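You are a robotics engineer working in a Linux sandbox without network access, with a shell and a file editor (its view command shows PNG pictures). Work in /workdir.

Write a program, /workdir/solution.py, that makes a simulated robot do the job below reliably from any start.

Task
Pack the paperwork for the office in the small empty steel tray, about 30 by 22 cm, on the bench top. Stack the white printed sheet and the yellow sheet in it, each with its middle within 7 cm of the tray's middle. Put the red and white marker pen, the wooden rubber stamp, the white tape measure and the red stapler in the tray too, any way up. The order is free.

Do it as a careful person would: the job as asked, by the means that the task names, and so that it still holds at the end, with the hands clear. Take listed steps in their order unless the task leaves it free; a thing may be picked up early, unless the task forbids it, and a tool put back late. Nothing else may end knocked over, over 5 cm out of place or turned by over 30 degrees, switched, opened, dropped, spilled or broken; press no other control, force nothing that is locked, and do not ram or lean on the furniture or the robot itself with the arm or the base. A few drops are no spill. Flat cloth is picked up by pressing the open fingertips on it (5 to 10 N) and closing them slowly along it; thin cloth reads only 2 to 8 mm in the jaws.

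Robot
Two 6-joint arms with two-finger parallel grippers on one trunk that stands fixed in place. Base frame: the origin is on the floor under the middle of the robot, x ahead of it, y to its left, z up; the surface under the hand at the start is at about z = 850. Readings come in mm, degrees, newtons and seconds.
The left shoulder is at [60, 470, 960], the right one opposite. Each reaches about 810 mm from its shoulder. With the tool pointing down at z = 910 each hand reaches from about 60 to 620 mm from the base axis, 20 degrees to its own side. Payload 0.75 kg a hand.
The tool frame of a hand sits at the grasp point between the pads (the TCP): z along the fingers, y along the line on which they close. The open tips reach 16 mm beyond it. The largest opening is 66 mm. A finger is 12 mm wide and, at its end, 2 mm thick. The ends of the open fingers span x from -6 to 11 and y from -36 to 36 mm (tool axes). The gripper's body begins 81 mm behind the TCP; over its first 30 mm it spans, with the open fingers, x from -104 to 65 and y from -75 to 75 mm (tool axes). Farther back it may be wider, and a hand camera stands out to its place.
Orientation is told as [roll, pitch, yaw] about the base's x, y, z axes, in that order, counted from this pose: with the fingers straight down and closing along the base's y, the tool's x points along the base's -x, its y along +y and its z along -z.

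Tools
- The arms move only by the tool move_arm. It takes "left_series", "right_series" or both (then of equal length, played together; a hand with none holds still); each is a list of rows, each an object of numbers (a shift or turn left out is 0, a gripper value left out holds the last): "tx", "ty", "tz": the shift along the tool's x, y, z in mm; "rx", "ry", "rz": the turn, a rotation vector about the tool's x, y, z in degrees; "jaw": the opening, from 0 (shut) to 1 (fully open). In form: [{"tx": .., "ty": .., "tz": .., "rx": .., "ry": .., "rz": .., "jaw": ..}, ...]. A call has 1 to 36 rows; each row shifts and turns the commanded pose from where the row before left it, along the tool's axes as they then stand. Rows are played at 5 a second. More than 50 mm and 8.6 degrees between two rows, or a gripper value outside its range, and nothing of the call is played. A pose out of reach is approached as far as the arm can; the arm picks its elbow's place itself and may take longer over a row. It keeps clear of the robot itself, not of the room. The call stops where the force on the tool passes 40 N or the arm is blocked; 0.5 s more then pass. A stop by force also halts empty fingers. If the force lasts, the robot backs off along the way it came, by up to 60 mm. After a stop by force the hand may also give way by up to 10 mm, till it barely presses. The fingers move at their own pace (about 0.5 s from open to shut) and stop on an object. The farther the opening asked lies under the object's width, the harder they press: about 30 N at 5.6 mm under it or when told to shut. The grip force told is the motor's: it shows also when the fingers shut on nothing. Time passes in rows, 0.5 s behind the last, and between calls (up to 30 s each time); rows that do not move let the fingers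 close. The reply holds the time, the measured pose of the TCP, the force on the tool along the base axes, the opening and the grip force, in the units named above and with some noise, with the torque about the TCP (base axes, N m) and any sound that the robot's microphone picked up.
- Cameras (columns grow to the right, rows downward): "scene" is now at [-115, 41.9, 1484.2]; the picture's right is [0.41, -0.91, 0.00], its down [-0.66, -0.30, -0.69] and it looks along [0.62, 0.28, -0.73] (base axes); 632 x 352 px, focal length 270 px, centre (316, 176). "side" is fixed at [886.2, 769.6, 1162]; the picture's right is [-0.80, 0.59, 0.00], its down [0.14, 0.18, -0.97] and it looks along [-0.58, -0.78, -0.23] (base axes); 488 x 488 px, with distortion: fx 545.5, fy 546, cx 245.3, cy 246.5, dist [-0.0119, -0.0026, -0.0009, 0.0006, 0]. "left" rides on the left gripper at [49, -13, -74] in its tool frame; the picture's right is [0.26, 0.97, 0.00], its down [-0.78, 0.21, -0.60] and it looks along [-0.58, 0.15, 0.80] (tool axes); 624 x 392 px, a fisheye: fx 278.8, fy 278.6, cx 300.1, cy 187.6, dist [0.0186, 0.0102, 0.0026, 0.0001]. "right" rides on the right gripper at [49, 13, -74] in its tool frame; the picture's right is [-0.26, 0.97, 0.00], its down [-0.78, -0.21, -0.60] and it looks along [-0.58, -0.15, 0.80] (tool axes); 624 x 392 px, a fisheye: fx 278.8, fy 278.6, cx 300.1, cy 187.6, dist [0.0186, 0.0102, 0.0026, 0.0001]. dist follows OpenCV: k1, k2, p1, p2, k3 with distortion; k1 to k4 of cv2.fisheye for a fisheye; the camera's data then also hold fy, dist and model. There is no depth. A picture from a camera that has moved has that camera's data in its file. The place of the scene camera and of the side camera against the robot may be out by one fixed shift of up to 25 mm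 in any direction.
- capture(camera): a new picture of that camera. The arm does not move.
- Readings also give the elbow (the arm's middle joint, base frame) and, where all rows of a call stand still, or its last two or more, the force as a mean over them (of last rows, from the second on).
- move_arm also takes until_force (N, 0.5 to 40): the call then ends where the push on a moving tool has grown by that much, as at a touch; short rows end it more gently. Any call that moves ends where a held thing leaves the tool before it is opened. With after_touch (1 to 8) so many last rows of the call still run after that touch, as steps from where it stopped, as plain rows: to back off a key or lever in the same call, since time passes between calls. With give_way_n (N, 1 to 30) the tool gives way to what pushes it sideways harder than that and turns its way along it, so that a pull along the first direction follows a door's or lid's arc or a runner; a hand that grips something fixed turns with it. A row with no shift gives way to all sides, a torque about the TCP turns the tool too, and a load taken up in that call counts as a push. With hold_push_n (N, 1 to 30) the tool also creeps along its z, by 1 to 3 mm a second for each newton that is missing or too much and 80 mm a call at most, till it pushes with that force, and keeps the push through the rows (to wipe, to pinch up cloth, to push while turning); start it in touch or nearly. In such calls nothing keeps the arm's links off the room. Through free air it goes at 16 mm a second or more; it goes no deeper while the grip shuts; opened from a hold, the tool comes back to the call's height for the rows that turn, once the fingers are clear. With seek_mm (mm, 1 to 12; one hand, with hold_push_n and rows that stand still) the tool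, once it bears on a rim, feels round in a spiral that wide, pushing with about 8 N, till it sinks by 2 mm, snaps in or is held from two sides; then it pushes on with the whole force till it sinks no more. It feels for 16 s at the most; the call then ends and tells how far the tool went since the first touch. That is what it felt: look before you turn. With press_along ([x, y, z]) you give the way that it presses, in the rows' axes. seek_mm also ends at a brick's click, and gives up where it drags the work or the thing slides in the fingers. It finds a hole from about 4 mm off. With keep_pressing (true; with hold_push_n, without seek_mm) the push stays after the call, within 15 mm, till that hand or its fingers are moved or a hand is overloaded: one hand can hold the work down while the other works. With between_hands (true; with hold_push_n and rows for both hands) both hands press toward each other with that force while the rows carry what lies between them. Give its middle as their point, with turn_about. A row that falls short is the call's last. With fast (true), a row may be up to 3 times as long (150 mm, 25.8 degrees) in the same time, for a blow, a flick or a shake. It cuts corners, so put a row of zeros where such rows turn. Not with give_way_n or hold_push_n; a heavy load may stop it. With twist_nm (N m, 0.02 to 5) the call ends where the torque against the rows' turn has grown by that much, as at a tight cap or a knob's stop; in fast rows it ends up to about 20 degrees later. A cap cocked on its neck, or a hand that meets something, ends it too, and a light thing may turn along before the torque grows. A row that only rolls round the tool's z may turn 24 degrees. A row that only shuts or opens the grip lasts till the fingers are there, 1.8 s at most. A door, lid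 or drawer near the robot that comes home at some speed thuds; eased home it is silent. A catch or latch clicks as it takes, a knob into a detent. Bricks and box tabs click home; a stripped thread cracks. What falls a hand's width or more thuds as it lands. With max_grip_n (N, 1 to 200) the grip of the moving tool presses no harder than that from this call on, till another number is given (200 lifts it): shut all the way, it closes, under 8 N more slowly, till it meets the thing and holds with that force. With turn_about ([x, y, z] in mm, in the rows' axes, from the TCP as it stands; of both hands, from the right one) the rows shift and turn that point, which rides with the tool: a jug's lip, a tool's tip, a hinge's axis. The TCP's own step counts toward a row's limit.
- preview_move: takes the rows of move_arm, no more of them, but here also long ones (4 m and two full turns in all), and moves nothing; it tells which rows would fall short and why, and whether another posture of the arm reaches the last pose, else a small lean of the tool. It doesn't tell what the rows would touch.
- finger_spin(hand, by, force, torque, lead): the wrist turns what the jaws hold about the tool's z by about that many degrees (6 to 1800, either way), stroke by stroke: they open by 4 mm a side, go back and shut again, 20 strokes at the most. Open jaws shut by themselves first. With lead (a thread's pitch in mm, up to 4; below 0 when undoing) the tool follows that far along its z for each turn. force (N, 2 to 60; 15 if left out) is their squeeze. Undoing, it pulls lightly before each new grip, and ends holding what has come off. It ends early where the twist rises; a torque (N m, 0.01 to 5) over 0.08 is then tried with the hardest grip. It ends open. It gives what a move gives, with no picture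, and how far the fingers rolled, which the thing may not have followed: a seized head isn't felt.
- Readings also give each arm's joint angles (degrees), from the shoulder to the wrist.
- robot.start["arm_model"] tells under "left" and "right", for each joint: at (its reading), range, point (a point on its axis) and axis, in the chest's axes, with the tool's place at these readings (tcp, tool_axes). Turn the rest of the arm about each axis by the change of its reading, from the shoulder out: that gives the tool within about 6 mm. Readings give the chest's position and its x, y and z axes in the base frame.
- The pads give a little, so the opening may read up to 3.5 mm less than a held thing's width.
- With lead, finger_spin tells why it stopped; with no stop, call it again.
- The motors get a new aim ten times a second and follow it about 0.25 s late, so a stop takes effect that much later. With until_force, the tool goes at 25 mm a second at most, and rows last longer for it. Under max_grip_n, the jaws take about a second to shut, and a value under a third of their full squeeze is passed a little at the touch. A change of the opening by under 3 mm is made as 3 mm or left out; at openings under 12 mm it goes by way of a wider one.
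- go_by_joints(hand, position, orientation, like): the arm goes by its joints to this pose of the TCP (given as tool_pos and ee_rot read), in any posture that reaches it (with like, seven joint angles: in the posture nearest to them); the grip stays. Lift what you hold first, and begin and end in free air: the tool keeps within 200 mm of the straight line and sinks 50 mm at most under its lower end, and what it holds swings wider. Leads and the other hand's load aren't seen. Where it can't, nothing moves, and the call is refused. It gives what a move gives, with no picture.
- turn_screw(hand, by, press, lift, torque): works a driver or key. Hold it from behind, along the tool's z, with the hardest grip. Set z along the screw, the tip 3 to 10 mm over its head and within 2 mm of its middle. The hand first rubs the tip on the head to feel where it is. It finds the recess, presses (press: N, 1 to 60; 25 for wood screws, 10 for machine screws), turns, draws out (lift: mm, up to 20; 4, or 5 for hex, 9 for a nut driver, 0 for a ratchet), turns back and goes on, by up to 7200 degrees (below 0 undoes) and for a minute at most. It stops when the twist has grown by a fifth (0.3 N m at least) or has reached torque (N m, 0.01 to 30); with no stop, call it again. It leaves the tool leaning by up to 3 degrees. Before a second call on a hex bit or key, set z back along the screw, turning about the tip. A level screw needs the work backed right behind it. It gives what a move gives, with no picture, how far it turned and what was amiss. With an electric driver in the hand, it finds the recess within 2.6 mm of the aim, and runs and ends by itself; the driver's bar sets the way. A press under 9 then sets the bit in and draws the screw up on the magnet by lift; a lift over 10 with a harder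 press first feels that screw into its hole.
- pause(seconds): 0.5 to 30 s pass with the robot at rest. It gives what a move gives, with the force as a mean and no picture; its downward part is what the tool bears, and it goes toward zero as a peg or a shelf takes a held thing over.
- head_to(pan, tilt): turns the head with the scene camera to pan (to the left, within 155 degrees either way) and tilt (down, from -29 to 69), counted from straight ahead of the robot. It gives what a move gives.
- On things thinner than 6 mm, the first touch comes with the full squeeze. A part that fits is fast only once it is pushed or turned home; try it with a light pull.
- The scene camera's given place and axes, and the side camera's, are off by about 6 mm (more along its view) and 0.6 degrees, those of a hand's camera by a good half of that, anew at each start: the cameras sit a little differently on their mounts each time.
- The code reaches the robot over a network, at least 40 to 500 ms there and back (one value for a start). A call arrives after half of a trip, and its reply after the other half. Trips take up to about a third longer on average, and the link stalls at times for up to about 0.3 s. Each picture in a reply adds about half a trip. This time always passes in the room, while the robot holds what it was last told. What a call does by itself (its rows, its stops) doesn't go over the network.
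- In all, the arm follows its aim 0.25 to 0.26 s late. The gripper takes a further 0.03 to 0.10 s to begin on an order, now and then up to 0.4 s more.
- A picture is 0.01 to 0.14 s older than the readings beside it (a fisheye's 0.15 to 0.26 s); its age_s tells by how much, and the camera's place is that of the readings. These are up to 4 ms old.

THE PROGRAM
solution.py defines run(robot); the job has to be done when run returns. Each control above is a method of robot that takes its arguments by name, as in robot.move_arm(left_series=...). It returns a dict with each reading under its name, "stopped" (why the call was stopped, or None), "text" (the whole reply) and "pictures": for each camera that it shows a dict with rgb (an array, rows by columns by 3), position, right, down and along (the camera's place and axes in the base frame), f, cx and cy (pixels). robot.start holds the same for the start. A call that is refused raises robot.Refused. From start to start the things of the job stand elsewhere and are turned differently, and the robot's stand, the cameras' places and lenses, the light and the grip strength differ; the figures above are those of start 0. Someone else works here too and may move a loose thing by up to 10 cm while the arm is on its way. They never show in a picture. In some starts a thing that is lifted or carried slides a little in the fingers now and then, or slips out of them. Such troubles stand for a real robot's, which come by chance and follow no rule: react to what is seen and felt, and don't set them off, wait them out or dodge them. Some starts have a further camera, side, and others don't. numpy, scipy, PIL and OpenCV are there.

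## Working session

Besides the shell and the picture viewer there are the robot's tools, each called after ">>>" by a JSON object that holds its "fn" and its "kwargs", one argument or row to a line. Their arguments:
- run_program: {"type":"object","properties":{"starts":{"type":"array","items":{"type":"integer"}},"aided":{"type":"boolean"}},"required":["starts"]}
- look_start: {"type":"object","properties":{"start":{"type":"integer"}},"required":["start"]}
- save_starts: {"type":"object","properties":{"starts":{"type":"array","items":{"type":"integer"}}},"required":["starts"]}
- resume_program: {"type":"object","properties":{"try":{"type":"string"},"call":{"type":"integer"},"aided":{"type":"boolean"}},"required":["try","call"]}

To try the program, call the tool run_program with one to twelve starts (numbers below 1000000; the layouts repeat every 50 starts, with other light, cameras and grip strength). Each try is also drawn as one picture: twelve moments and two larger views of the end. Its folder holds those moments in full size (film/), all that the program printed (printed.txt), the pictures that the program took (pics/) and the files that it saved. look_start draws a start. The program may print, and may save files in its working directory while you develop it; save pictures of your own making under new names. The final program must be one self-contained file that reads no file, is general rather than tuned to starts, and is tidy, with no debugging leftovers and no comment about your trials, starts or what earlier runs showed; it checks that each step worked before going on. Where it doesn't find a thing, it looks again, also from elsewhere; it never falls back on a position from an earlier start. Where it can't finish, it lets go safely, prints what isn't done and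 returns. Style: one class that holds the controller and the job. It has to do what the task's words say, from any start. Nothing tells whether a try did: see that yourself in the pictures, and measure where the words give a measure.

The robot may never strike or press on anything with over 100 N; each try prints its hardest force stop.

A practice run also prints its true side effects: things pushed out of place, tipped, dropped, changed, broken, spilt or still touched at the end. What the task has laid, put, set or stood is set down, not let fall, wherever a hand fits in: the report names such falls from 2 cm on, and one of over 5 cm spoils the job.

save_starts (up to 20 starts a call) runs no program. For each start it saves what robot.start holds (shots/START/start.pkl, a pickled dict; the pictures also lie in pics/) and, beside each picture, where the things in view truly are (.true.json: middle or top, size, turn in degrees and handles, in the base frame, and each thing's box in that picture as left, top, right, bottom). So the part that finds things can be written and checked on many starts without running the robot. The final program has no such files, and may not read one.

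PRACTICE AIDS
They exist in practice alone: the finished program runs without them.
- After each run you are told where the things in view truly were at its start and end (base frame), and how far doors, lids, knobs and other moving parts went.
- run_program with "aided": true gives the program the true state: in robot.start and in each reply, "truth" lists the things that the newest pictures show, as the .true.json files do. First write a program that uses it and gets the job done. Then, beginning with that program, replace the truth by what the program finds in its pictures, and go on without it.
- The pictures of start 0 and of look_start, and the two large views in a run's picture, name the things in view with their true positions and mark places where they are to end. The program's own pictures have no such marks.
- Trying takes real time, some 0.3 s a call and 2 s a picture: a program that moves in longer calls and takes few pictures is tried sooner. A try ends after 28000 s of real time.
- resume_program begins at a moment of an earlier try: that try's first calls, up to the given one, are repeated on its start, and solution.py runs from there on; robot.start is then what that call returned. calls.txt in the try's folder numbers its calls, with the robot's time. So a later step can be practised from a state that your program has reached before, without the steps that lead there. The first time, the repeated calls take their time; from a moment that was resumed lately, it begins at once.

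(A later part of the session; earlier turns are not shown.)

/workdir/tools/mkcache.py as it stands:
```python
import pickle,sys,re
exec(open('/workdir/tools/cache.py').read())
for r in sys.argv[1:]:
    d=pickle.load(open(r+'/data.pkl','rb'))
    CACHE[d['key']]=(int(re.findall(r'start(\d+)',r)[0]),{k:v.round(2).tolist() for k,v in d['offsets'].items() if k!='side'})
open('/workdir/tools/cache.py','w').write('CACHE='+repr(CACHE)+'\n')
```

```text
truly, at the start (base frame, mm): cube test sheet middle [410.0, -40.0, 850.0], its own corners [[493.0, 58.0, 850.0], [345.0, 71.0, 850.0], [327.0, -138.0, 850.0], [475.0, -151.0, 850.0]], 100% lying open; sample tray middle [440.0, 200.0, 872.0], turned 0.0 degrees; delivery note middle [410.0, 440.0, 850.0], its own corners [[471.0, 553.0, 850.0], [324.0, 535.0, 850.0], [349.0, 327.0, 850.0], [496.0, 345.0, 850.0]], 100% lying open; marker pen middle [518.0, -326.0, 859.0], turned -16.0 degrees; rubber stamp middle [382.0, -281.0, 889.0], turned 168.0 degrees; stapler middle [573.0, -107.0, 866.0], turned 171.0 degrees; tape measure middle [641.0, 243.0, 883.0], turned -90.0 degrees; stapler arm middle [572.0, -107.0, 891.0], turned to -0.0 degrees (shut 0.0, open 9.0); rebound hammer plunger middle [700.0, 318.0, 875.0], slid to -0.0 (shut 0.0, open 60.0); mould oil pot middle [730.0, 180.0, 872.0], turned -90.0 degrees
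truly, at the end (base frame, mm): cube test sheet middle [411.0, -29.0, 852.0], its own corners [[495.0, 58.0, 850.0], [348.0, 75.0, 850.0], [326.0, -116.0, 850.0], [473.0, -133.0, 850.0]], 95% lying open; sample tray middle [440.0, 200.0, 872.0], turned 0.0 degrees; delivery note middle [404.0, 443.0, 852.0], its own corners [[465.0, 553.0, 850.0], [318.0, 536.0, 850.0], [343.0, 333.0, 850.0], [490.0, 351.0, 852.0]], 100% lying open; marker pen middle [518.0, -326.0, 859.0], turned -16.0 degrees; rubber stamp middle [382.0, -281.0, 889.0], turned 168.0 degrees; stapler middle [573.0, -107.0, 866.0], turned 171.0 degrees; tape measure middle [641.0, 243.0, 883.0], turned -90.0 degrees; probe thermometer middle [340.0, -620.0, 860.0], turned -90.0 degrees; cover meter middle [450.0, -681.0, 893.0], turned -90.0 degrees; mould of fresh concrete middle [640.0, -500.0, 906.0], turned -90.0 degrees; mould of fresh concrete middle [640.0, -670.0, 906.0], turned -90.0 degrees; concrete cube middle [400.0, -850.0, 900.0], turned -90.0 degrees; rebound hammer middle [700.0, 470.0, 877.0], turned -90.0 degrees; duster middle [415.0, 865.0, 863.0], its own corners [[476.0, 937.0, 852.0], [487.0, 862.0, 856.0], [332.0, 823.0, 851.0], [366.0, 918.0, 851.0]], 36% lying open
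truly, parts that move: stapler arm turns from 0 (shut) to 9 (open) degrees: -0 at the start, -0 to -0 on the way, -0 at the end; rebound hammer plunger slides from 0 (shut) to 60 (open) mm: -0 at the start, -0 to -0 on the way, -0 at the end; ultrasonic pulse tester sliding probe slides from 0 (shut) to 46 (open) mm: 0 at the start, 0 to 0 on the way, 0 at the end; ultrasonic pulse tester pulse button slides from 0 (shut) to 4 (open) mm: -0 at the start, -0 to -0 on the way, -0 at the end; cube height gauge jaw slides from 0 (shut) to 80 (open) mm: 0.3 at the start, 0.3 to 0.3 on the way, 0.3 at the end; bench scale tare button slides from 0 (shut) to 2 (open) mm: -0 at the start, -0 to -0 on the way, -0 at the end; tag printer lid turns from 0 (shut) to 85 (open) degrees: -0 at the start, -0 to -0 on the way, -0 at the end; tag printer print button slides from 0 (shut) to 4 (open) mm: -0 at the start, -0 to -0 on the way, -0 at the end

start 13: the program ran to its end; ended at 159 s after 80 calls; force stops 0; side effects: none; picture: runs/006_start13/film.png
truly, at the start (base frame, mm): cube test sheet middle [360.0, -190.0, 850.0], its own corners [[443.0, -92.0, 850.0], [295.0, -79.0, 850.0], [277.0, -288.0, 850.0], [425.0, -301.0, 850.0]], 100% lying open; sample tray middle [390.0, 50.0, 872.0], turned 0.0 degrees; delivery note middle [360.0, 290.0, 850.0], its own corners [[421.0, 403.0, 850.0], [274.0, 385.0, 850.0], [299.0, 177.0, 850.0], [446.0, 195.0, 850.0]], 100% lying open; marker pen middle [565.0, -419.0, 859.0], turned -69.0 degrees; rubber stamp middle [295.0, -378.0, 889.0], turned 51.0 degrees; stapler middle [636.0, -143.0, 866.0], turned -21.0 degrees; tape measure middle [558.0, 214.0, 883.0], turned -143.0 degrees; stapler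 arm middle [637.0, -144.0, 891.0], turned to -0.0 degrees (shut 0.0, open 9.0); rebound hammer plunger middle [650.0, 168.0, 875.0], slid to -0.0 (shut 0.0, open 60.0); mould oil pot middle [680.0, 30.0, 872.0], turned -90.0 degrees
truly, at the end (base frame, mm): cube test sheet middle [358.0, -182.0, 852.0], its own corners [[440.0, -90.0, 858.0], [293.0, -77.0, 850.0], [276.0, -275.0, 850.0], [424.0, -287.0, 850.0]], 97% lying open; sample tray middle [390.0, 50.0, 872.0], turned 0.0 degrees; delivery note middle [355.0, 289.0, 851.0], its own corners [[416.0, 402.0, 850.0], [269.0, 383.0, 850.0], [293.0, 177.0, 850.0], [440.0, 194.0, 850.0]], 100% lying open; marker pen middle [565.0, -419.0, 859.0], turned -69.0 degrees; rubber stamp middle [295.0, -378.0, 889.0], turned 51.0 degrees; stapler middle [636.0, -143.0, 866.0], turned -21.0 degrees; tape measure middle [558.0, 214.0, 883.0], turned -143.0 degrees; probe thermometer middle [290.0, -770.0, 860.0], turned -90.0 degrees; duster middle [365.0, 715.0, 863.0], its own corners [[426.0, 787.0, 852.0], [437.0, 712.0, 856.0], [282.0, 673.0, 851.0], [316.0, 768.0, 851.0]], 36% lying open; mould of fresh concrete middle [590.0, -650.0, 906.0], turned -90.0 degrees; cover meter middle [400.0, -831.0, 893.0], turned -90.0 degrees; bench scale tare button middle [694.0, -510.0, 914.0], slid to -0.0 (shut 0.0, open 2.0); rebound hammer middle [650.0, 320.0, 877.0], turned -90.0 degrees; mould of fresh concrete middle [590.0, -820.0, 906.0], turned -90.0 degrees
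truly, parts that move: stapler arm turns from 0 (shut) to 9 (open) degrees: -0 at the start, -0 to -0 on the way, -0 at the end; rebound hammer plunger slides from 0 (shut) to 60 (open) mm: -0 at the start, -0 to -0 on the way, -0 at the end; ultrasonic pulse tester sliding probe slides from 0 (shut) to 46 (open) mm: 0 at the start, 0 to 0 on the way, 0 at the end; ultrasonic pulse tester pulse button slides from 0 (shut) to 4 (open) mm: -0 at the start, -0 to -0 on the way, -0 at the end; ultrasonic pulse tester power switch turns from 0 (shut) to 60 (open) degrees: 0 at the start, 0 to 0 on the way, 0 at the end; bench scale tare button slides from 0 (shut) to 2 (open) mm: -0 at the start, -0 to -0 on the way, -0 at the end; tag printer lid turns from 0 (shut) to 85 (open) degrees: -0 at the start, -0 to -0 on the way, -0 at the end; cube height gauge jaw slides from 0 (shut) to 80 (open) mm: 0.3 at the start, 0.3 to 0.3 on the way, 0.3 at the end
```

```bash
cd /workdir; python3 tools/mkcache.py runs/006*; for s in 0 3 4 5 6 7 8 9 10 11 12 13; do grep -h "RES\|!!" runs/006_start$s/log.txt | sed "s/.*RES/$s/" | cut -c1-170; done
```

```text
   !! call 53 move_arm {'stopped': 'stopped in row 13 (right hand): the held thing left the tool; the commanded pose is now the measured one'}
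0 right 66 8 0 0.18 18.8 0.05 10.4 ([0.0, 0.0, 6.0], 877.0, 0.77) 13.3 lost ([1.0, 9.0, 13.0], 897.0, 0.92)
0 left 66 8 0 -0.12 17.6 0.05 1.9 ([0.0, 0.0, 9.0], 884.0, 0.71) 1.9 HELD ([-5.0, 9.0, 7.0], 872.0, 0.89)
3 right 66 8 5 0.19 13.2 0.04 4.6 ([-1.0, 0.0, 6.0], 881.0, 0.76) 5.0 HELD ([-2.0, -19.0, 5.0], 877.0, 0.87)
   !! call 70 move_arm {'stopped': 'stopped in row 15 (left hand): the held thing left the tool; the commanded pose is now the measured one'}
3 left 66 8 5 -0.1 13.2 -0.14 5.3 ([0.0, 0.0, 4.0], 879.0, 0.75) 5.0 HELD ([-2.0, -12.0, 4.0], 874.0, 0.9)
4 right 66 13 0 0.35 22.6 0.08 2.1 ([1.0, -1.0, 5.0], 880.0, 0.74) 1.6 HELD ([-2.0, 1.0, 3.0], 864.0, 0.99)
4 left 66 13 0 0.04 16.0 0.19 1.8 ([-1.0, 0.0, 5.0], 880.0, 0.74) 1.6 HELD ([-4.0, -5.0, 3.0], 865.0, 0.99)
   !! call 53 move_arm {'stopped': 'stopped in row 3 (right hand): the held thing left the tool; the commanded pose is now the measured one'}
5 right 66 13 5 -0.02 16.7 -0.02 54.5 ([0.0, 0.0, 3.0], 870.0, 0.96) 54.8 lost ([-3.0, -2.0, 1.0], 855.0, 1.0)
   !! call 70 move_arm {'stopped': 'stopped in row 14 (left hand): the held thing left the tool; the commanded pose is now the measured one'}
5 left 66 13 5 -0.05 18.1 -0.01 7.8 ([-1.0, -1.0, 4.0], 880.0, 0.75) 8.2 HELD ([-5.0, -2.0, 4.0], 866.0, 0.99)
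6 right 50 8 0 0.41 19.3 0.25 1.7 ([1.0, 1.0, 4.0], 872.0, 0.81) 1.7 HELD ([-2.0, -4.0, 88.0], 989.0, 0.57)
6 left 50 8 0 -0.11 23.8 -0.03 2.0 ([1.0, 0.0, 6.0], 888.0, 0.79) 1.7 HELD ([-4.0, 11.0, 5.0], 874.0, 0.95)
   !! call 53 move_arm {'stopped': 'stopped in row 11 (right hand): the held thing left the tool; the commanded pose is now the measured one'}
7 right 50 8 5 0.31 17.4 -0.2 5.1 ([0.0, -3.0, 4.0], 872.0, 0.82) 5.2 HELD ([2.0, 17.0, 3.0], 871.0, 0.87)
   !! call 70 move_arm {'stopped': 'stopped in row 11 (left hand): the held thing left the tool; the commanded pose is now the measured one'}
7 left 50 8 5 -0.01 14.1 0.13 5.0 ([-2.0, 0.0, 3.0], 876.0, 0.83) 5.2 HELD ([-3.0, -15.0, 3.0], 875.0, 0.91)
8 right 50 13 0 0.07 21.0 -0.11 3.8 ([-2.0, -2.0, 7.0], 877.0, 0.79) 1.5 HELD ([-4.0, 2.0, 4.0], 866.0, 0.97)
8 left 50 13 0 0.04 19.0 0.01 1.5 ([-1.0, 0.0, 4.0], 873.0, 0.81) 1.5 HELD ([-8.0, 6.0, 2.0], 863.0, 0.99)
   !! call 53 move_arm {'stopped': 'stopped in row 11 (right hand): the held thing left the tool; the commanded pose is now the measured one'}
9 right 50 13 5 0.21 17.9 -0.05 4.4 ([-1.0, -1.0, 4.0], 873.0, 0.81) 4.3 HELD ([-4.0, -3.0, 4.0], 872.0, 0.9)
   !! call 70 move_arm {'stopped': 'stopped in row 11 (left hand): the held thing left the tool; the commanded pose is now the measured one'}
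9 left 50 13 5 0.02 20.4 -0.16 4.9 ([-1.0, 2.0, 15.0], 915.0, 0.72) 5.3 HELD ([-4.0, -9.0, 7.0], 871.0, 0.94)
   !! call 53 move_arm {'stopped': 'stopped in row 4 (right hand): the held thing left the tool; the commanded pose is now the measured one'}
10 right 36 8 0 0.26 19.9 0.09 19.1 ([0.0, -1.0, 2.0], 875.0, 0.96) 18.3 lost ([-5.0, -13.0, 1.0], 862.0, 1.0)
10 left 36 8 0 -0.21 22.2 -0.21 3.1 ([-1.0, 0.0, 9.0], 891.0, 0.84) 2.0 HELD ([-5.0, 11.0, 8.0], 877.0, 0.96)
   !! call 53 move_arm {'stopped': 'stopped in row 7 (right hand): the held thing left the tool; the commanded pose is now the measured one'}
11 right 36 8 5 0.06 11.5 -0.11 5.0 ([0.0, 0.0, 3.0], 883.0, 0.92) 5.3 lost ([-2.0, 12.0, 6.0], 888.0, 0.94)
11 left 36 8 5 0.1 15.2 0.08 5.3 ([-2.0, 2.0, 1.0], 866.0, 0.9) 5.3 HELD ([-1.0, -3.0, 2.0], 862.0, 1.0)
12 right 36 13 0 -0.23 15.5 -0.56 1.6 ([-1.0, -2.0, 4.0], 874.0, 0.87) 1.6 HELD ([1.0, 11.0, 2.0], 865.0, 0.95)
12 left 36 13 0 0.09 18.4 -0.01 5.1 ([-2.0, 0.0, 7.0], 880.0, 0.86) 1.6 HELD ([-6.0, 3.0, 2.0], 860.0, 1.0)
13 right 36 13 5 -0.08 15.6 -0.1 5.0 ([-1.0, -1.0, 4.0], 874.0, 0.88) 5.0 HELD ([-2.0, 8.0, 2.0], 862.0, 0.97)
   !! call 70 move_arm {'stopped': 'stopped in row 2 (left hand): the held thing left the tool; the commanded pose is now the measured one'}
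13 left 36 13 5 -0.0 19.2 -0.0 26.4 ([-1.0, 0.0, 1.0], 867.0, 0.99) 25.8 lost ([-5.0, -1.0, 1.0], 859.0, 1.0)
```

```bash
cd /workdir && ls && cat src/00_head.py src/10_motion.py
```

```text
core.py
pics
runs
shots
solution.py
src
start0
tools
view
"""Packs two sheets, a marker, a stamp, a tape measure and a stapler into the steel tray.

Lengths are in mm, angles in degrees and places in the robot's base frame, unless noted.
"""
from itertools import combinations, product
from types import SimpleNamespace

import cv2
import numpy as np
from scipy import ndimage
from scipy.spatial.transform import Rotation

BENCH = 850.0
HANDS = ("left", "right")

# The arms. Joints: waist, shoulder, elbow, forearm roll, wrist pitch, wrist roll.
SIDE = {"left": -1, "right": 1}
SHOULDER = {hand: np.array([60.0, -470.0 * SIDE[hand], 960.0]) for hand in HANDS}
UPPER_ARM, FOREARM, HAND_LENGTH, ARM_BEND = 305.85, 300.0, 199.75, 11.23
JOINT_LOW = np.array([-60, -60, 22, -150, 10, -171])
JOINT_HIGH = np.array([100, 67, 165, 150, 120, 171])
JOINT_FRICTION = np.array([0.1, 0.85, 0.7, 0.1, 0.5, 0.3])
JOINT_STIFFNESS = np.array([4600.0, 4000.0])  # N mm per degree, shoulder and elbow
FULL_OPENING, FINGERTIP = 66.0, 16.0
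PARKED = np.array([-8.0, -12.0, 96.0, 0.0, 96.0, 0.0])
SURVEY = np.array([
    [0, -12, 88, 0, 108, 0], [30, -5, 82, 12, 106, 15], [58, 5, 72, -8, 104, 10],
    [52, 20, 60, 18, 94, 85], [32, 18, 60, -18, 94, -85], [8, 12, 66, 15, 96, 95],
    [0, 26, 50, 0, 80, 168], [14, 32, 44, 12, 70, 150], [30, 34, 42, -10, 66, 168],
    [45, 33, 44, 10, 70, 155]], float)

# Calibration: how far joint offsets and camera mounts are expected to be out, for hand cameras and the head's.
OFFSET_SPREAD = {True: [1, 0.3, 0.4, 4, 2, 2, 3, 3, 3, 0.3, 0.3, 0.3], False: [1] * 6 + [15, 15, 15, 0.7, 0.7, 0.7]}
SLACK_SPREAD = [0.6, 0.6, 0.6, 0.08, 0.08, 0.08]
PIXEL_SHIFT = 0.5

# The map of the bench.
CELL, MAP_ORIGIN, MAP_SHAPE = 2.0, np.array([150.0, -650.0]), (376, 651)


class Packer:
    """The controller and the job."""

    def __init__(self, robot):
        self.robot = robot
        self.reply = robot.start
        self.offsets = {camera: np.zeros(12) for camera in HANDS + ("scene",)}
        self.aim = {hand: self.read_pose(hand) for hand in HANDS}
        self.goal = {hand: self.joints(hand) for hand in HANDS}
        self.lead = {hand: np.zeros(6) for hand in HANDS}
        self.mount = {}
        for hand in HANDS:
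            place, axes = self.read_pose(hand)
            picture = robot.start["pictures"][hand]
            self.mount[hand] = (axes.T @ (picture["position"] - place), axes.T @ self.picture_axes(picture))

    # ------------------------------------------------------------------ kinematics

    @staticmethod
    def turn(axis, degrees):
        """Rotation matrices about x, y or z, for one angle or an array of them."""
        angle = np.radians(degrees)
        k = "xyz".index(axis)
        i, j = (k + 1) % 3, (k + 2) % 3
        matrix = np.zeros(np.shape(angle) + (3, 3))
        matrix[..., k, k] = 1
        matrix[..., i, i] = matrix[..., j, j] = np.cos(angle)
        matrix[..., j, i] = np.sin(angle)
        matrix[..., i, j] = -np.sin(angle)
        return matrix

    @staticmethod
    def twist(vector):
        return Rotation.from_rotvec(vector, degrees=True).as_matrix()

    @staticmethod
    def untwist(matrix):
        return Rotation.from_matrix(matrix).as_rotvec(degrees=True)

    def forward(self, hand, joints):
        """The tool's place and axes at these joint angles."""
        q, side = np.moveaxis(np.asarray(joints, float), -1, 0), SIDE[hand]
        waist = self.turn("z", side * q[0])
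        upper = waist @ self.turn("y", q[1] + ARM_BEND)
        lower = waist @ self.turn("y", q[1] + q[2])
        axes = lower @ self.turn("z", side * q[3]) @ self.turn("y", q[4]) @ self.turn("z", side * q[5])
        place = SHOULDER[hand] + upper[..., 2] * UPPER_ARM + lower[..., 2] * FOREARM + axes[..., 2] * HAND_LENGTH
        return place, axes

    def inverse(self, hand, place, axes):
        """Joint angles for tool poses, and whether each pose is within reach."""
        side = SIDE[hand]
        x, y, z = np.moveaxis(place - axes[..., 2] * HAND_LENGTH - SHOULDER[hand], -1, 0)
        cosine = (x * x + y * y + z * z - UPPER_ARM ** 2 - FOREARM ** 2) / (2 * UPPER_ARM * FOREARM)
        bend = np.arccos(np.clip(cosine, -1, 1))
        lean = np.arctan2(np.hypot(x, y), z) - np.arctan2(FOREARM * np.sin(bend), UPPER_ARM + FOREARM * np.cos(bend))
        waist, lean, bend = np.degrees([np.arctan2(y, x), lean, bend])
        wrist = np.swapaxes(self.turn("z", waist) @ self.turn("y", lean + bend), -1, -2) @ axes
        joints = np.stack([
            side * waist, lean - ARM_BEND, bend + ARM_BEND,
            side * np.degrees(np.arctan2(wrist[..., 1, 2], wrist[..., 0, 2])),
            np.degrees(np.arccos(np.clip(wrist[..., 2, 2], -1, 1))),
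            side * np.degrees(np.arctan2(wrist[..., 2, 1], -wrist[..., 2, 0]))], -1)
        read = joints - self.offsets[hand][:6]
        return joints, ((read >= JOINT_LOW) & (read <= JOINT_HIGH)).all(-1)

    # ------------------------------------------------------------------ readings

    def read_pose(self, hand):
        """The tool's pose as the motors tell it."""
        turned = Rotation.from_euler("xyz", self.reply[hand + "_ee_rot"], degrees=True).as_matrix()
        return np.array(self.reply[hand + "_tool_pos"], float), turned @ self.turn("y", 180)

    def read_joints(self, hand):
        return np.delete(np.array(self.reply[hand + "_joint angles"], float), 2)

    def joints(self, hand):
        return self.read_joints(hand) + self.offsets[hand][:6]

    def pose(self, hand):
        """The tool's pose, corrected by the calibration."""
        return self.forward(hand, self.joints(hand))

    def opening(self, hand):
        return self.reply[hand + "_width"]

    # ------------------------------------------------------------------ motion

    def play(self, hand, rows, **options):
        """Plays rows; False if the robot stopped them."""
        for first in range(0, len(rows), 36):
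            self.reply = self.robot.move_arm(**{hand + "_series": rows[first:first + 36]}, **options)
            if self.reply["stopped"]:
                self.aim[hand], self.goal[hand] = self.read_pose(hand), self.joints(hand)
                self.lead[hand] = np.zeros(6)
                return False
        return True

    def aim_for(self, hand, joints):
        """The pose to command for these joint angles: ahead of each joint by what its friction holds back."""
        return self.forward(hand, joints - self.offsets[hand][:6] + self.lead[hand] * JOINT_FRICTION)

    def take_up_lag(self, hand):
        """In free air: counts from where the arm really is, so that the next move makes up for its lag."""
        self.goal[hand] = self.joints(hand)
        self.aim[hand] = self.aim_for(hand, self.goal[hand])

    def follow(self, hand, path, opening=None, **options):
        """Moves through a list of joint angles."""
        rows = []
        for joints in path:
            self.lead[hand] = np.clip(self.lead[hand] + (joints - self.goal[hand]) / 0.3, -1, 1)
            self.goal[hand] = joints
            place, axes = self.aim_for(hand, joints)
            last_place, last_axes = self.aim[hand]
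            swing = self.untwist(last_axes.T @ axes)
            parts = int(max(np.linalg.norm(place - last_place) / 49, np.linalg.norm(swing) / 8.5)) + 1
            for part in range(parts):
                shift = (last_axes @ self.twist(swing * part / parts)).T @ (place - last_place)
                rows.append(dict(zip(("tx", "ty", "tz", "rx", "ry", "rz"), (np.r_[shift, swing] / parts).tolist())))
            self.aim[hand] = place, axes
        if opening is not None:
            rows[0]["jaw"] = float(opening / FULL_OPENING)
        return self.play(hand, rows, **options)

    @staticmethod
    def ease(steps):
        """Shares of a way that takes so many steps at full speed, with a gentle start and end."""
        count = int(np.ceil(steps)) + 2
        speed = np.minimum(np.minimum(np.arange(1, count + 1), np.arange(count, 0, -1) - 0.5), 3)
        return np.cumsum(speed) / speed.sum()

    def swing_to(self, hand, joints, opening=None):
        """Moves all joints evenly; for use high above the bench."""
        start = self.goal[hand]
        places, axes = self.forward(hand, np.linspace(start, joints, 21))
        turns = self.untwist(np.swapaxes(axes[:-1], 1, 2) @ axes[1:])
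        steps = 20 * max(np.linalg.norm(np.diff(places, axis=0), axis=1).max() / 42,
                         np.linalg.norm(turns, axis=1).max() / 7.8)
        return self.follow(hand, start + self.ease(steps)[:, None] * (joints - start), opening)

    def line_to(self, hand, place, axes=None, step=20.0, opening=None, **options):
        """Moves the tool along a straight line, as far as it reaches."""
        start, start_axes = self.forward(hand, self.goal[hand])
        swing = np.zeros(3) if axes is None else self.untwist(start_axes.T @ axes)
        shares = self.ease(max(np.linalg.norm(place - start) / step, np.linalg.norm(swing) / 6))[:, None]
        path, reached = self.inverse(hand, start + shares * (place - start), start_axes @ self.twist(shares * swing))
        path = path[np.logical_and.accumulate(reached)]
        return len(path) > 0 and self.follow(hand, path, opening, **options) and reached.all()

    def set_opening(self, hand, opening, rows=1, **options):
        openings = np.linspace(self.opening(hand), opening, rows + 1)[1:]
        return self.play(hand, [{"jaw": float(np.clip(o / FULL_OPENING, 0, 1))} for o in openings], **options)

    def press(self, hand, force):
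        """Bears down with shoulder and elbow alone, so that the wrist keeps both fingertips level."""
        joints = self.goal[hand].copy()
        reach = np.linalg.norm((self.forward(hand, joints)[0] - SHOULDER[hand])[:2])
        levers = np.array([reach, reach - UPPER_ARM * np.sin(np.radians(joints[1] + ARM_BEND))])
        joints[1:3] += force * levers / JOINT_STIFFNESS
        self.lead[hand] *= [0, 1, 1, 0, 0, 0]
        return self.follow(hand, np.linspace(self.goal[hand], joints, 4)[1:])
```

```bash
cd /workdir && cat src/20_camera.py && cat tools/devtail.py tools/build.sh tools/ed.py tools/pm.py
```

```text
    # ------------------------------------------------------------------ cameras

    @staticmethod
    def picture_axes(picture):
        return Rotation.from_matrix(np.array([picture["right"], picture["down"], picture["along"]]).T).as_matrix()

    def look(self, camera):
        """Takes a picture and returns it as a view with its calibrated camera pose."""
        picture = self.robot.capture(camera=camera)["pictures"][camera]
        view = SimpleNamespace(
            camera=camera, rgb=np.ascontiguousarray(picture["rgb"], np.uint8),
            focal=np.array([picture["f"], picture.get("fy", picture["f"])]),
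            centre=np.array([picture["cx"], picture["cy"]]) - PIXEL_SHIFT,
            fisheye=picture["dist"] if picture.get("model") == "fisheye" else None,
            given=(np.array(picture["position"], float), self.picture_axes(picture)),
            joints=self.read_joints(camera) if camera in HANDS else None)
        view.place, view.axes = self.camera_pose(view, self.offsets.get(camera), np.zeros(6))
        view.clear = self.clear_pixels(view)
        return view

    def camera_pose(self, view, offsets, slack):
        """Where a view was taken, given joint offsets (6), mount errors (6) and a slack of its own (6)."""
        place, axes = view.given
        if view.camera in HANDS:
            tool, tool_axes = self.forward(view.camera, view.joints + offsets[:6])
            mount, mount_axes = self.mount[view.camera]
            place, axes = tool + tool_axes @ mount, tool_axes @ mount_axes
        return place + axes @ (offsets[6:9] + slack[:3]), axes @ self.twist(offsets[9:] + slack[3:])

    @staticmethod
    def project(view, points):
        """Pixel coordinates of points."""
        local = (np.asarray(points, np.float32) - view.place.astype(np.float32)) @ view.axes.astype(np.float32)
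        if view.fisheye is None:
            scale = 1 / np.maximum(local[..., 2], 1)
        else:
            radius = np.hypot(local[..., 0], local[..., 1]) + 1e-6
            angle = np.arctan2(radius, local[..., 2])
            square = angle * angle
            k1, k2, k3, k4 = map(float, view.fisheye)
            scale = angle * (1 + square * (k1 + square * (k2 + square * (k3 + square * k4)))) / radius
        return local[..., :2] * scale[..., None] * view.focal.astype(np.float32) + view.centre.astype(np.float32)

    @staticmethod
    def sample(image, pixels):
        """The image's values at a two-dimensional array of pixel coordinates; zero outside."""
        return cv2.remap(image, np.ascontiguousarray(pixels, np.float32), None, cv2.INTER_LINEAR)

    @staticmethod
    def grid(height):
        """The cells of the map of the bench, as points at one height."""
        x, y = np.meshgrid(*(MAP_ORIGIN[k] + CELL * np.arange(MAP_SHAPE[k]) for k in range(2)), indexing="ij")
        return np.stack([x, y, np.full_like(x, height)], -1).astype(np.float32)

    def clear_pixels(self, view):
        clear = np.ones(view.rgb.shape[:2], np.uint8)
        if view.camera in HANDS:
            clear = cv2.erode((cv2.blur(view.rgb.max(2), (3, 3)) > 70).astype(np.uint8), np.ones((7, 7)))
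        return clear

    # ------------------------------------------------------------------ calibration

    def bench_texture(self, view):
        """The view laid on the bench top, with its contrast evened out, and where it is usable."""
        points = self.grid(BENCH)
        pixels, rays = self.project(view, points), points - view.place
        grey = np.log(cv2.cvtColor(view.rgb, cv2.COLOR_RGB2GRAY).astype(np.float32) + 8)
        grey = self.sample(cv2.GaussianBlur(grey, (0, 0), 0.6), pixels)
        band = cv2.GaussianBlur(grey, (0, 0), 1) - cv2.GaussianBlur(grey, (0, 0), 3)
        band /= np.sqrt(cv2.GaussianBlur(band * band, (0, 0), 4) + 1e-4)
        steep = np.hypot(rays[..., 0], rays[..., 1]) < -1.6 * rays[..., 2]
        usable = cv2.erode(self.sample(view.clear, pixels) * steep, np.ones((9, 9)))
        return band * usable, usable

    @staticmethod
    def match_patches(first, second, search, half=14, spacing=14):
        """Pairs of map cells at which two bench textures show the same spot."""
        shared = cv2.erode(first[1] & second[1], np.ones((2 * half + 1, 2 * half + 1)), borderValue=0)
        padded = np.pad(second[0], search)
        pairs = []
        for i, j in np.argwhere(shared[::spacing, ::spacing]) * spacing:
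            patch = first[0][i - half:i + half + 1, j - half:j + half + 1]
            area = padded[i - half:i + half + 2 * search + 1, j - half:j + half + 2 * search + 1]
            score = cv2.matchTemplate(area, patch, cv2.TM_CCOEFF_NORMED)
            u, v = np.unravel_index(score.argmax(), score.shape)
            peak = score[u, v]
            if peak < 0.55 or min(u, v) == 0 or max(u, v) == 2 * search:
                continue
            du, dv = (0.5 * (a - b) / (a + b - 2 * peak - 1e-6)
                      for a, b in (score[[u - 1, u + 1], v], score[u, [v - 1, v + 1]]))
            score[max(u - 2, 0):u + 3, max(v - 2, 0):v + 3] = 0
            if score.max() < peak - 0.15:
                pairs.append([[i, j], [i + u + du - search, j + v + dv - search]])
        return np.reshape(pairs, (-1, 2, 2))

    def calibrate(self, views):
        """Finds the joint offsets and camera errors under which all views agree on the bench's texture."""
        slack = np.zeros((len(views), 6))
        for search in (26, 6):
            textures = [self.bench_texture(view) for view in views]
            owners, rays = [], []
            for pair in combinations(range(len(views)), 2):
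                cells = self.match_patches(textures[pair[0]], textures[pair[1]], search)
                points = np.insert(cells * CELL + MAP_ORIGIN, 2, BENCH, axis=2)
                owners += [pair] * len(cells)
                rays += list(np.stack([(points[:, k] - views[n].place) @ views[n].axes for k, n in enumerate(pair)], 1))
            if len(owners) < 30:
                return False
            misses = self.adjust(views, slack, np.array(owners), np.array(rays))
            for view, own in zip(views, slack):
                view.place, view.axes = self.camera_pose(view, self.offsets[view.camera], own)
        self.note("calibrated", len(misses), np.median(misses), self.offsets, slack.std(0))
        return np.median(misses) < 2

    def adjust(self, views, slack, owners, rays):
        """Robust least squares on pairs of rays that should meet on the bench; returns by how much they miss."""
        cameras = list(self.offsets)
        spread = np.r_[np.ravel([OFFSET_SPREAD[camera in HANDS] for camera in cameras]),
                       np.tile(SLACK_SPREAD, len(views))]
        columns = np.array([np.r_[12 * cameras.index(view.camera) + np.arange(12),
                                  12 * len(cameras) + 6 * n + np.arange(6)] for n, view in enumerate(views)])[owners]

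        def hits(nudge):
            poses = [self.camera_pose(view, self.offsets[view.camera] + nudge[:12], own + nudge[12:])
                     for view, own in zip(views, slack)]
            places, axes = (np.array(part)[owners] for part in zip(*poses))
            ways = np.einsum("nkij,nkj->nki", axes, rays)
            return (places + ways * (BENCH - places[..., 2:]) / ways[..., 2:])[..., :2]

        for tolerance in (30, 15, 8, 4, 2, 1, 1, 1):
            spots = hits(np.zeros(18))
            errors = spots[:, 0] - spots[:, 1]
            misses = np.linalg.norm(errors, axis=1)
            slopes = np.zeros((len(owners), 2, len(spread)))
            for k, nudge in enumerate(np.eye(18) * 1e-3):
                change = (hits(nudge) - spots) * 1e3
                for end, sign in enumerate((1, -1)):
                    slopes[np.arange(len(owners)), :, columns[:, end, k]] += sign * change[:, end]
            weights = 1 / np.hypot(tolerance, misses)
            slopes = (slopes * weights[:, None, None]).reshape(-1, len(spread))
            values = np.r_[np.ravel(list(self.offsets.values())), slack.ravel()]
            values -= np.linalg.solve(slopes.T @ slopes + np.diag(spread ** -2),
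                                      slopes.T @ (errors * weights[:, None]).ravel() + values / spread ** 2)
            self.offsets = dict(zip(cameras, values[:12 * len(cameras)].reshape(-1, 12)))
            slack[:] = values[12 * len(cameras):].reshape(-1, 6)
        return misses

    def survey(self):
        """Parks both arms, looks over the bench with each hand and calibrates from the pictures."""
        for hand in HANDS:
            self.swing_to(hand, PARKED, FULL_OPENING)
        self.reply = self.robot.head_to(pan=3, tilt=48)
        views = [self.look("scene")]
        for hand in HANDS:
            for joints in SURVEY:
                self.swing_to(hand, joints)
                views.append(self.look(hand))
            self.swing_to(hand, PARKED)
        self.calibrate(views)
        return views


import pickle, time
np.set_printoptions(precision=2,suppress=True,linewidth=200)
class Tap:
    def __init__(s,robot):
        s.r=robot;s.start=robot.start;s.Refused=robot.Refused;s.truth={};s.n=0;s.upd(robot.start)
    def upd(s,o):
        t=o.get('truth') or []
        for x in (t['things'] if isinstance(t,dict) else t): s.truth[x['name']]=x
    def __getattr__(s,k):
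        def f(**a):
            o=getattr(s.r,k)(**a);s.upd(o);s.n+=1
            ex={a:b for a,b in o.items() if b and not a.startswith(('left','right','chest','head')) and a not in('t','text','pictures','truth','taken','stops so far') and not a.startswith('stopped ')}
            if ex: open('log.txt','a').write(f'   !! call {s.n} {k} {ex}\n')
            return o
        return f
class Dev(Packer):
    def __init__(s,robot):
        s.all=[];super().__init__(Tap(robot));s.truth=s.robot.truth
    def note(s,*a):
        with open('log.txt','a') as f: print(f"[{s.robot.n} {s.reply['t']:.0f}s v{len(s.all)-1}]",*[round(float(x),2) if isinstance(x,(float,np.floating)) else x for x in a],file=f)
    def look(s,c):
        v=super().look(c);v.truth=dict(s.truth);v.reply={k:x for k,x in s.reply.items() if k not in('pictures','truth','text')};v.index=len(s.all);s.all.append(v);return v
    def state(s,h,tag=''):
        p,R=s.pose(h);g,G=s.forward(h,s.goal[h])
        s.note(tag,h,'at',p.round(1),'err',(p-g).round(1),s.untwist(R@G.T).round(1),'dq',s.joints(h)-s.goal[h],'F',s.reply[h+'_contact_force'],'w',s.opening(h),s.reply[h+'_grip_force'])
    def known(s):
        key=str(s.robot.start['left_tool_pos'])+str(s.robot.start['right_tool_pos'])
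        k=CACHE.get(key)
        if k: s.offsets={c:np.array(v) for c,v in k[1].items()}
        else: s.survey()
        s.offsets['side']=np.zeros(12)
        for h in HANDS:
            s.take_up_lag(h);s.swing_to(h,PARKED);s.take_up_lag(h)
        return k and k[0]
    def dump(s):
        keep=('camera','rgb','focal','centre','fisheye','given','joints','place','axes','truth','reply','index')
        pickle.dump(dict(views=[{k:getattr(v,k) for k in keep} for v in s.all],key=str(s.robot.start['left_tool_pos'])+str(s.robot.start['right_tool_pos']),offsets=s.offsets,mount=s.mount),open('data.pkl','wb'))
def run(robot):
    d=Dev(robot)
    try: experiment(d)
    finally: d.dump()
#!/bin/bash
# build.sh [experiment.py]
cd /workdir
cat src/[0-8]*.py > core.py
cat core.py tools/cache.py tools/devtail.py $1 > solution.py
python3 -c "import ast;ast.parse(open('solution.py').read())"
def sub(f,a,b,n=1):
    f='/workdir/'+f;s=open(f).read();assert s.count(a)>=1,(f,a);assert n==0 or s.count(a)==n,(s.count(a),a);open(f,'w').write(s.replace(a,b))
def between(f,a,b,new):
    f='/workdir/'+f;s=open(f).read();i=s.index(a);j=len(s) if b is None else s.index(b,i+1);open(f,'w').write(s[:i]+new+s[j:])
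import sys; sys.path.insert(0,'/workdir/tools')
from lib import *
import os
cols=int(sys.argv[1]);sc=float(sys.argv[2]);ims=[]
for f in sys.argv[3:]:
    im=cv2.resize(cv2.imread(f),None,fx=sc,fy=sc,interpolation=cv2.INTER_AREA if sc<1 else cv2.INTER_CUBIC);cv2.putText(im,os.path.basename(f)[:-4],(3,14),0,0.5,(0,255,0),1);ims.append(im)
mont(ims,cols,rgb=False)
```

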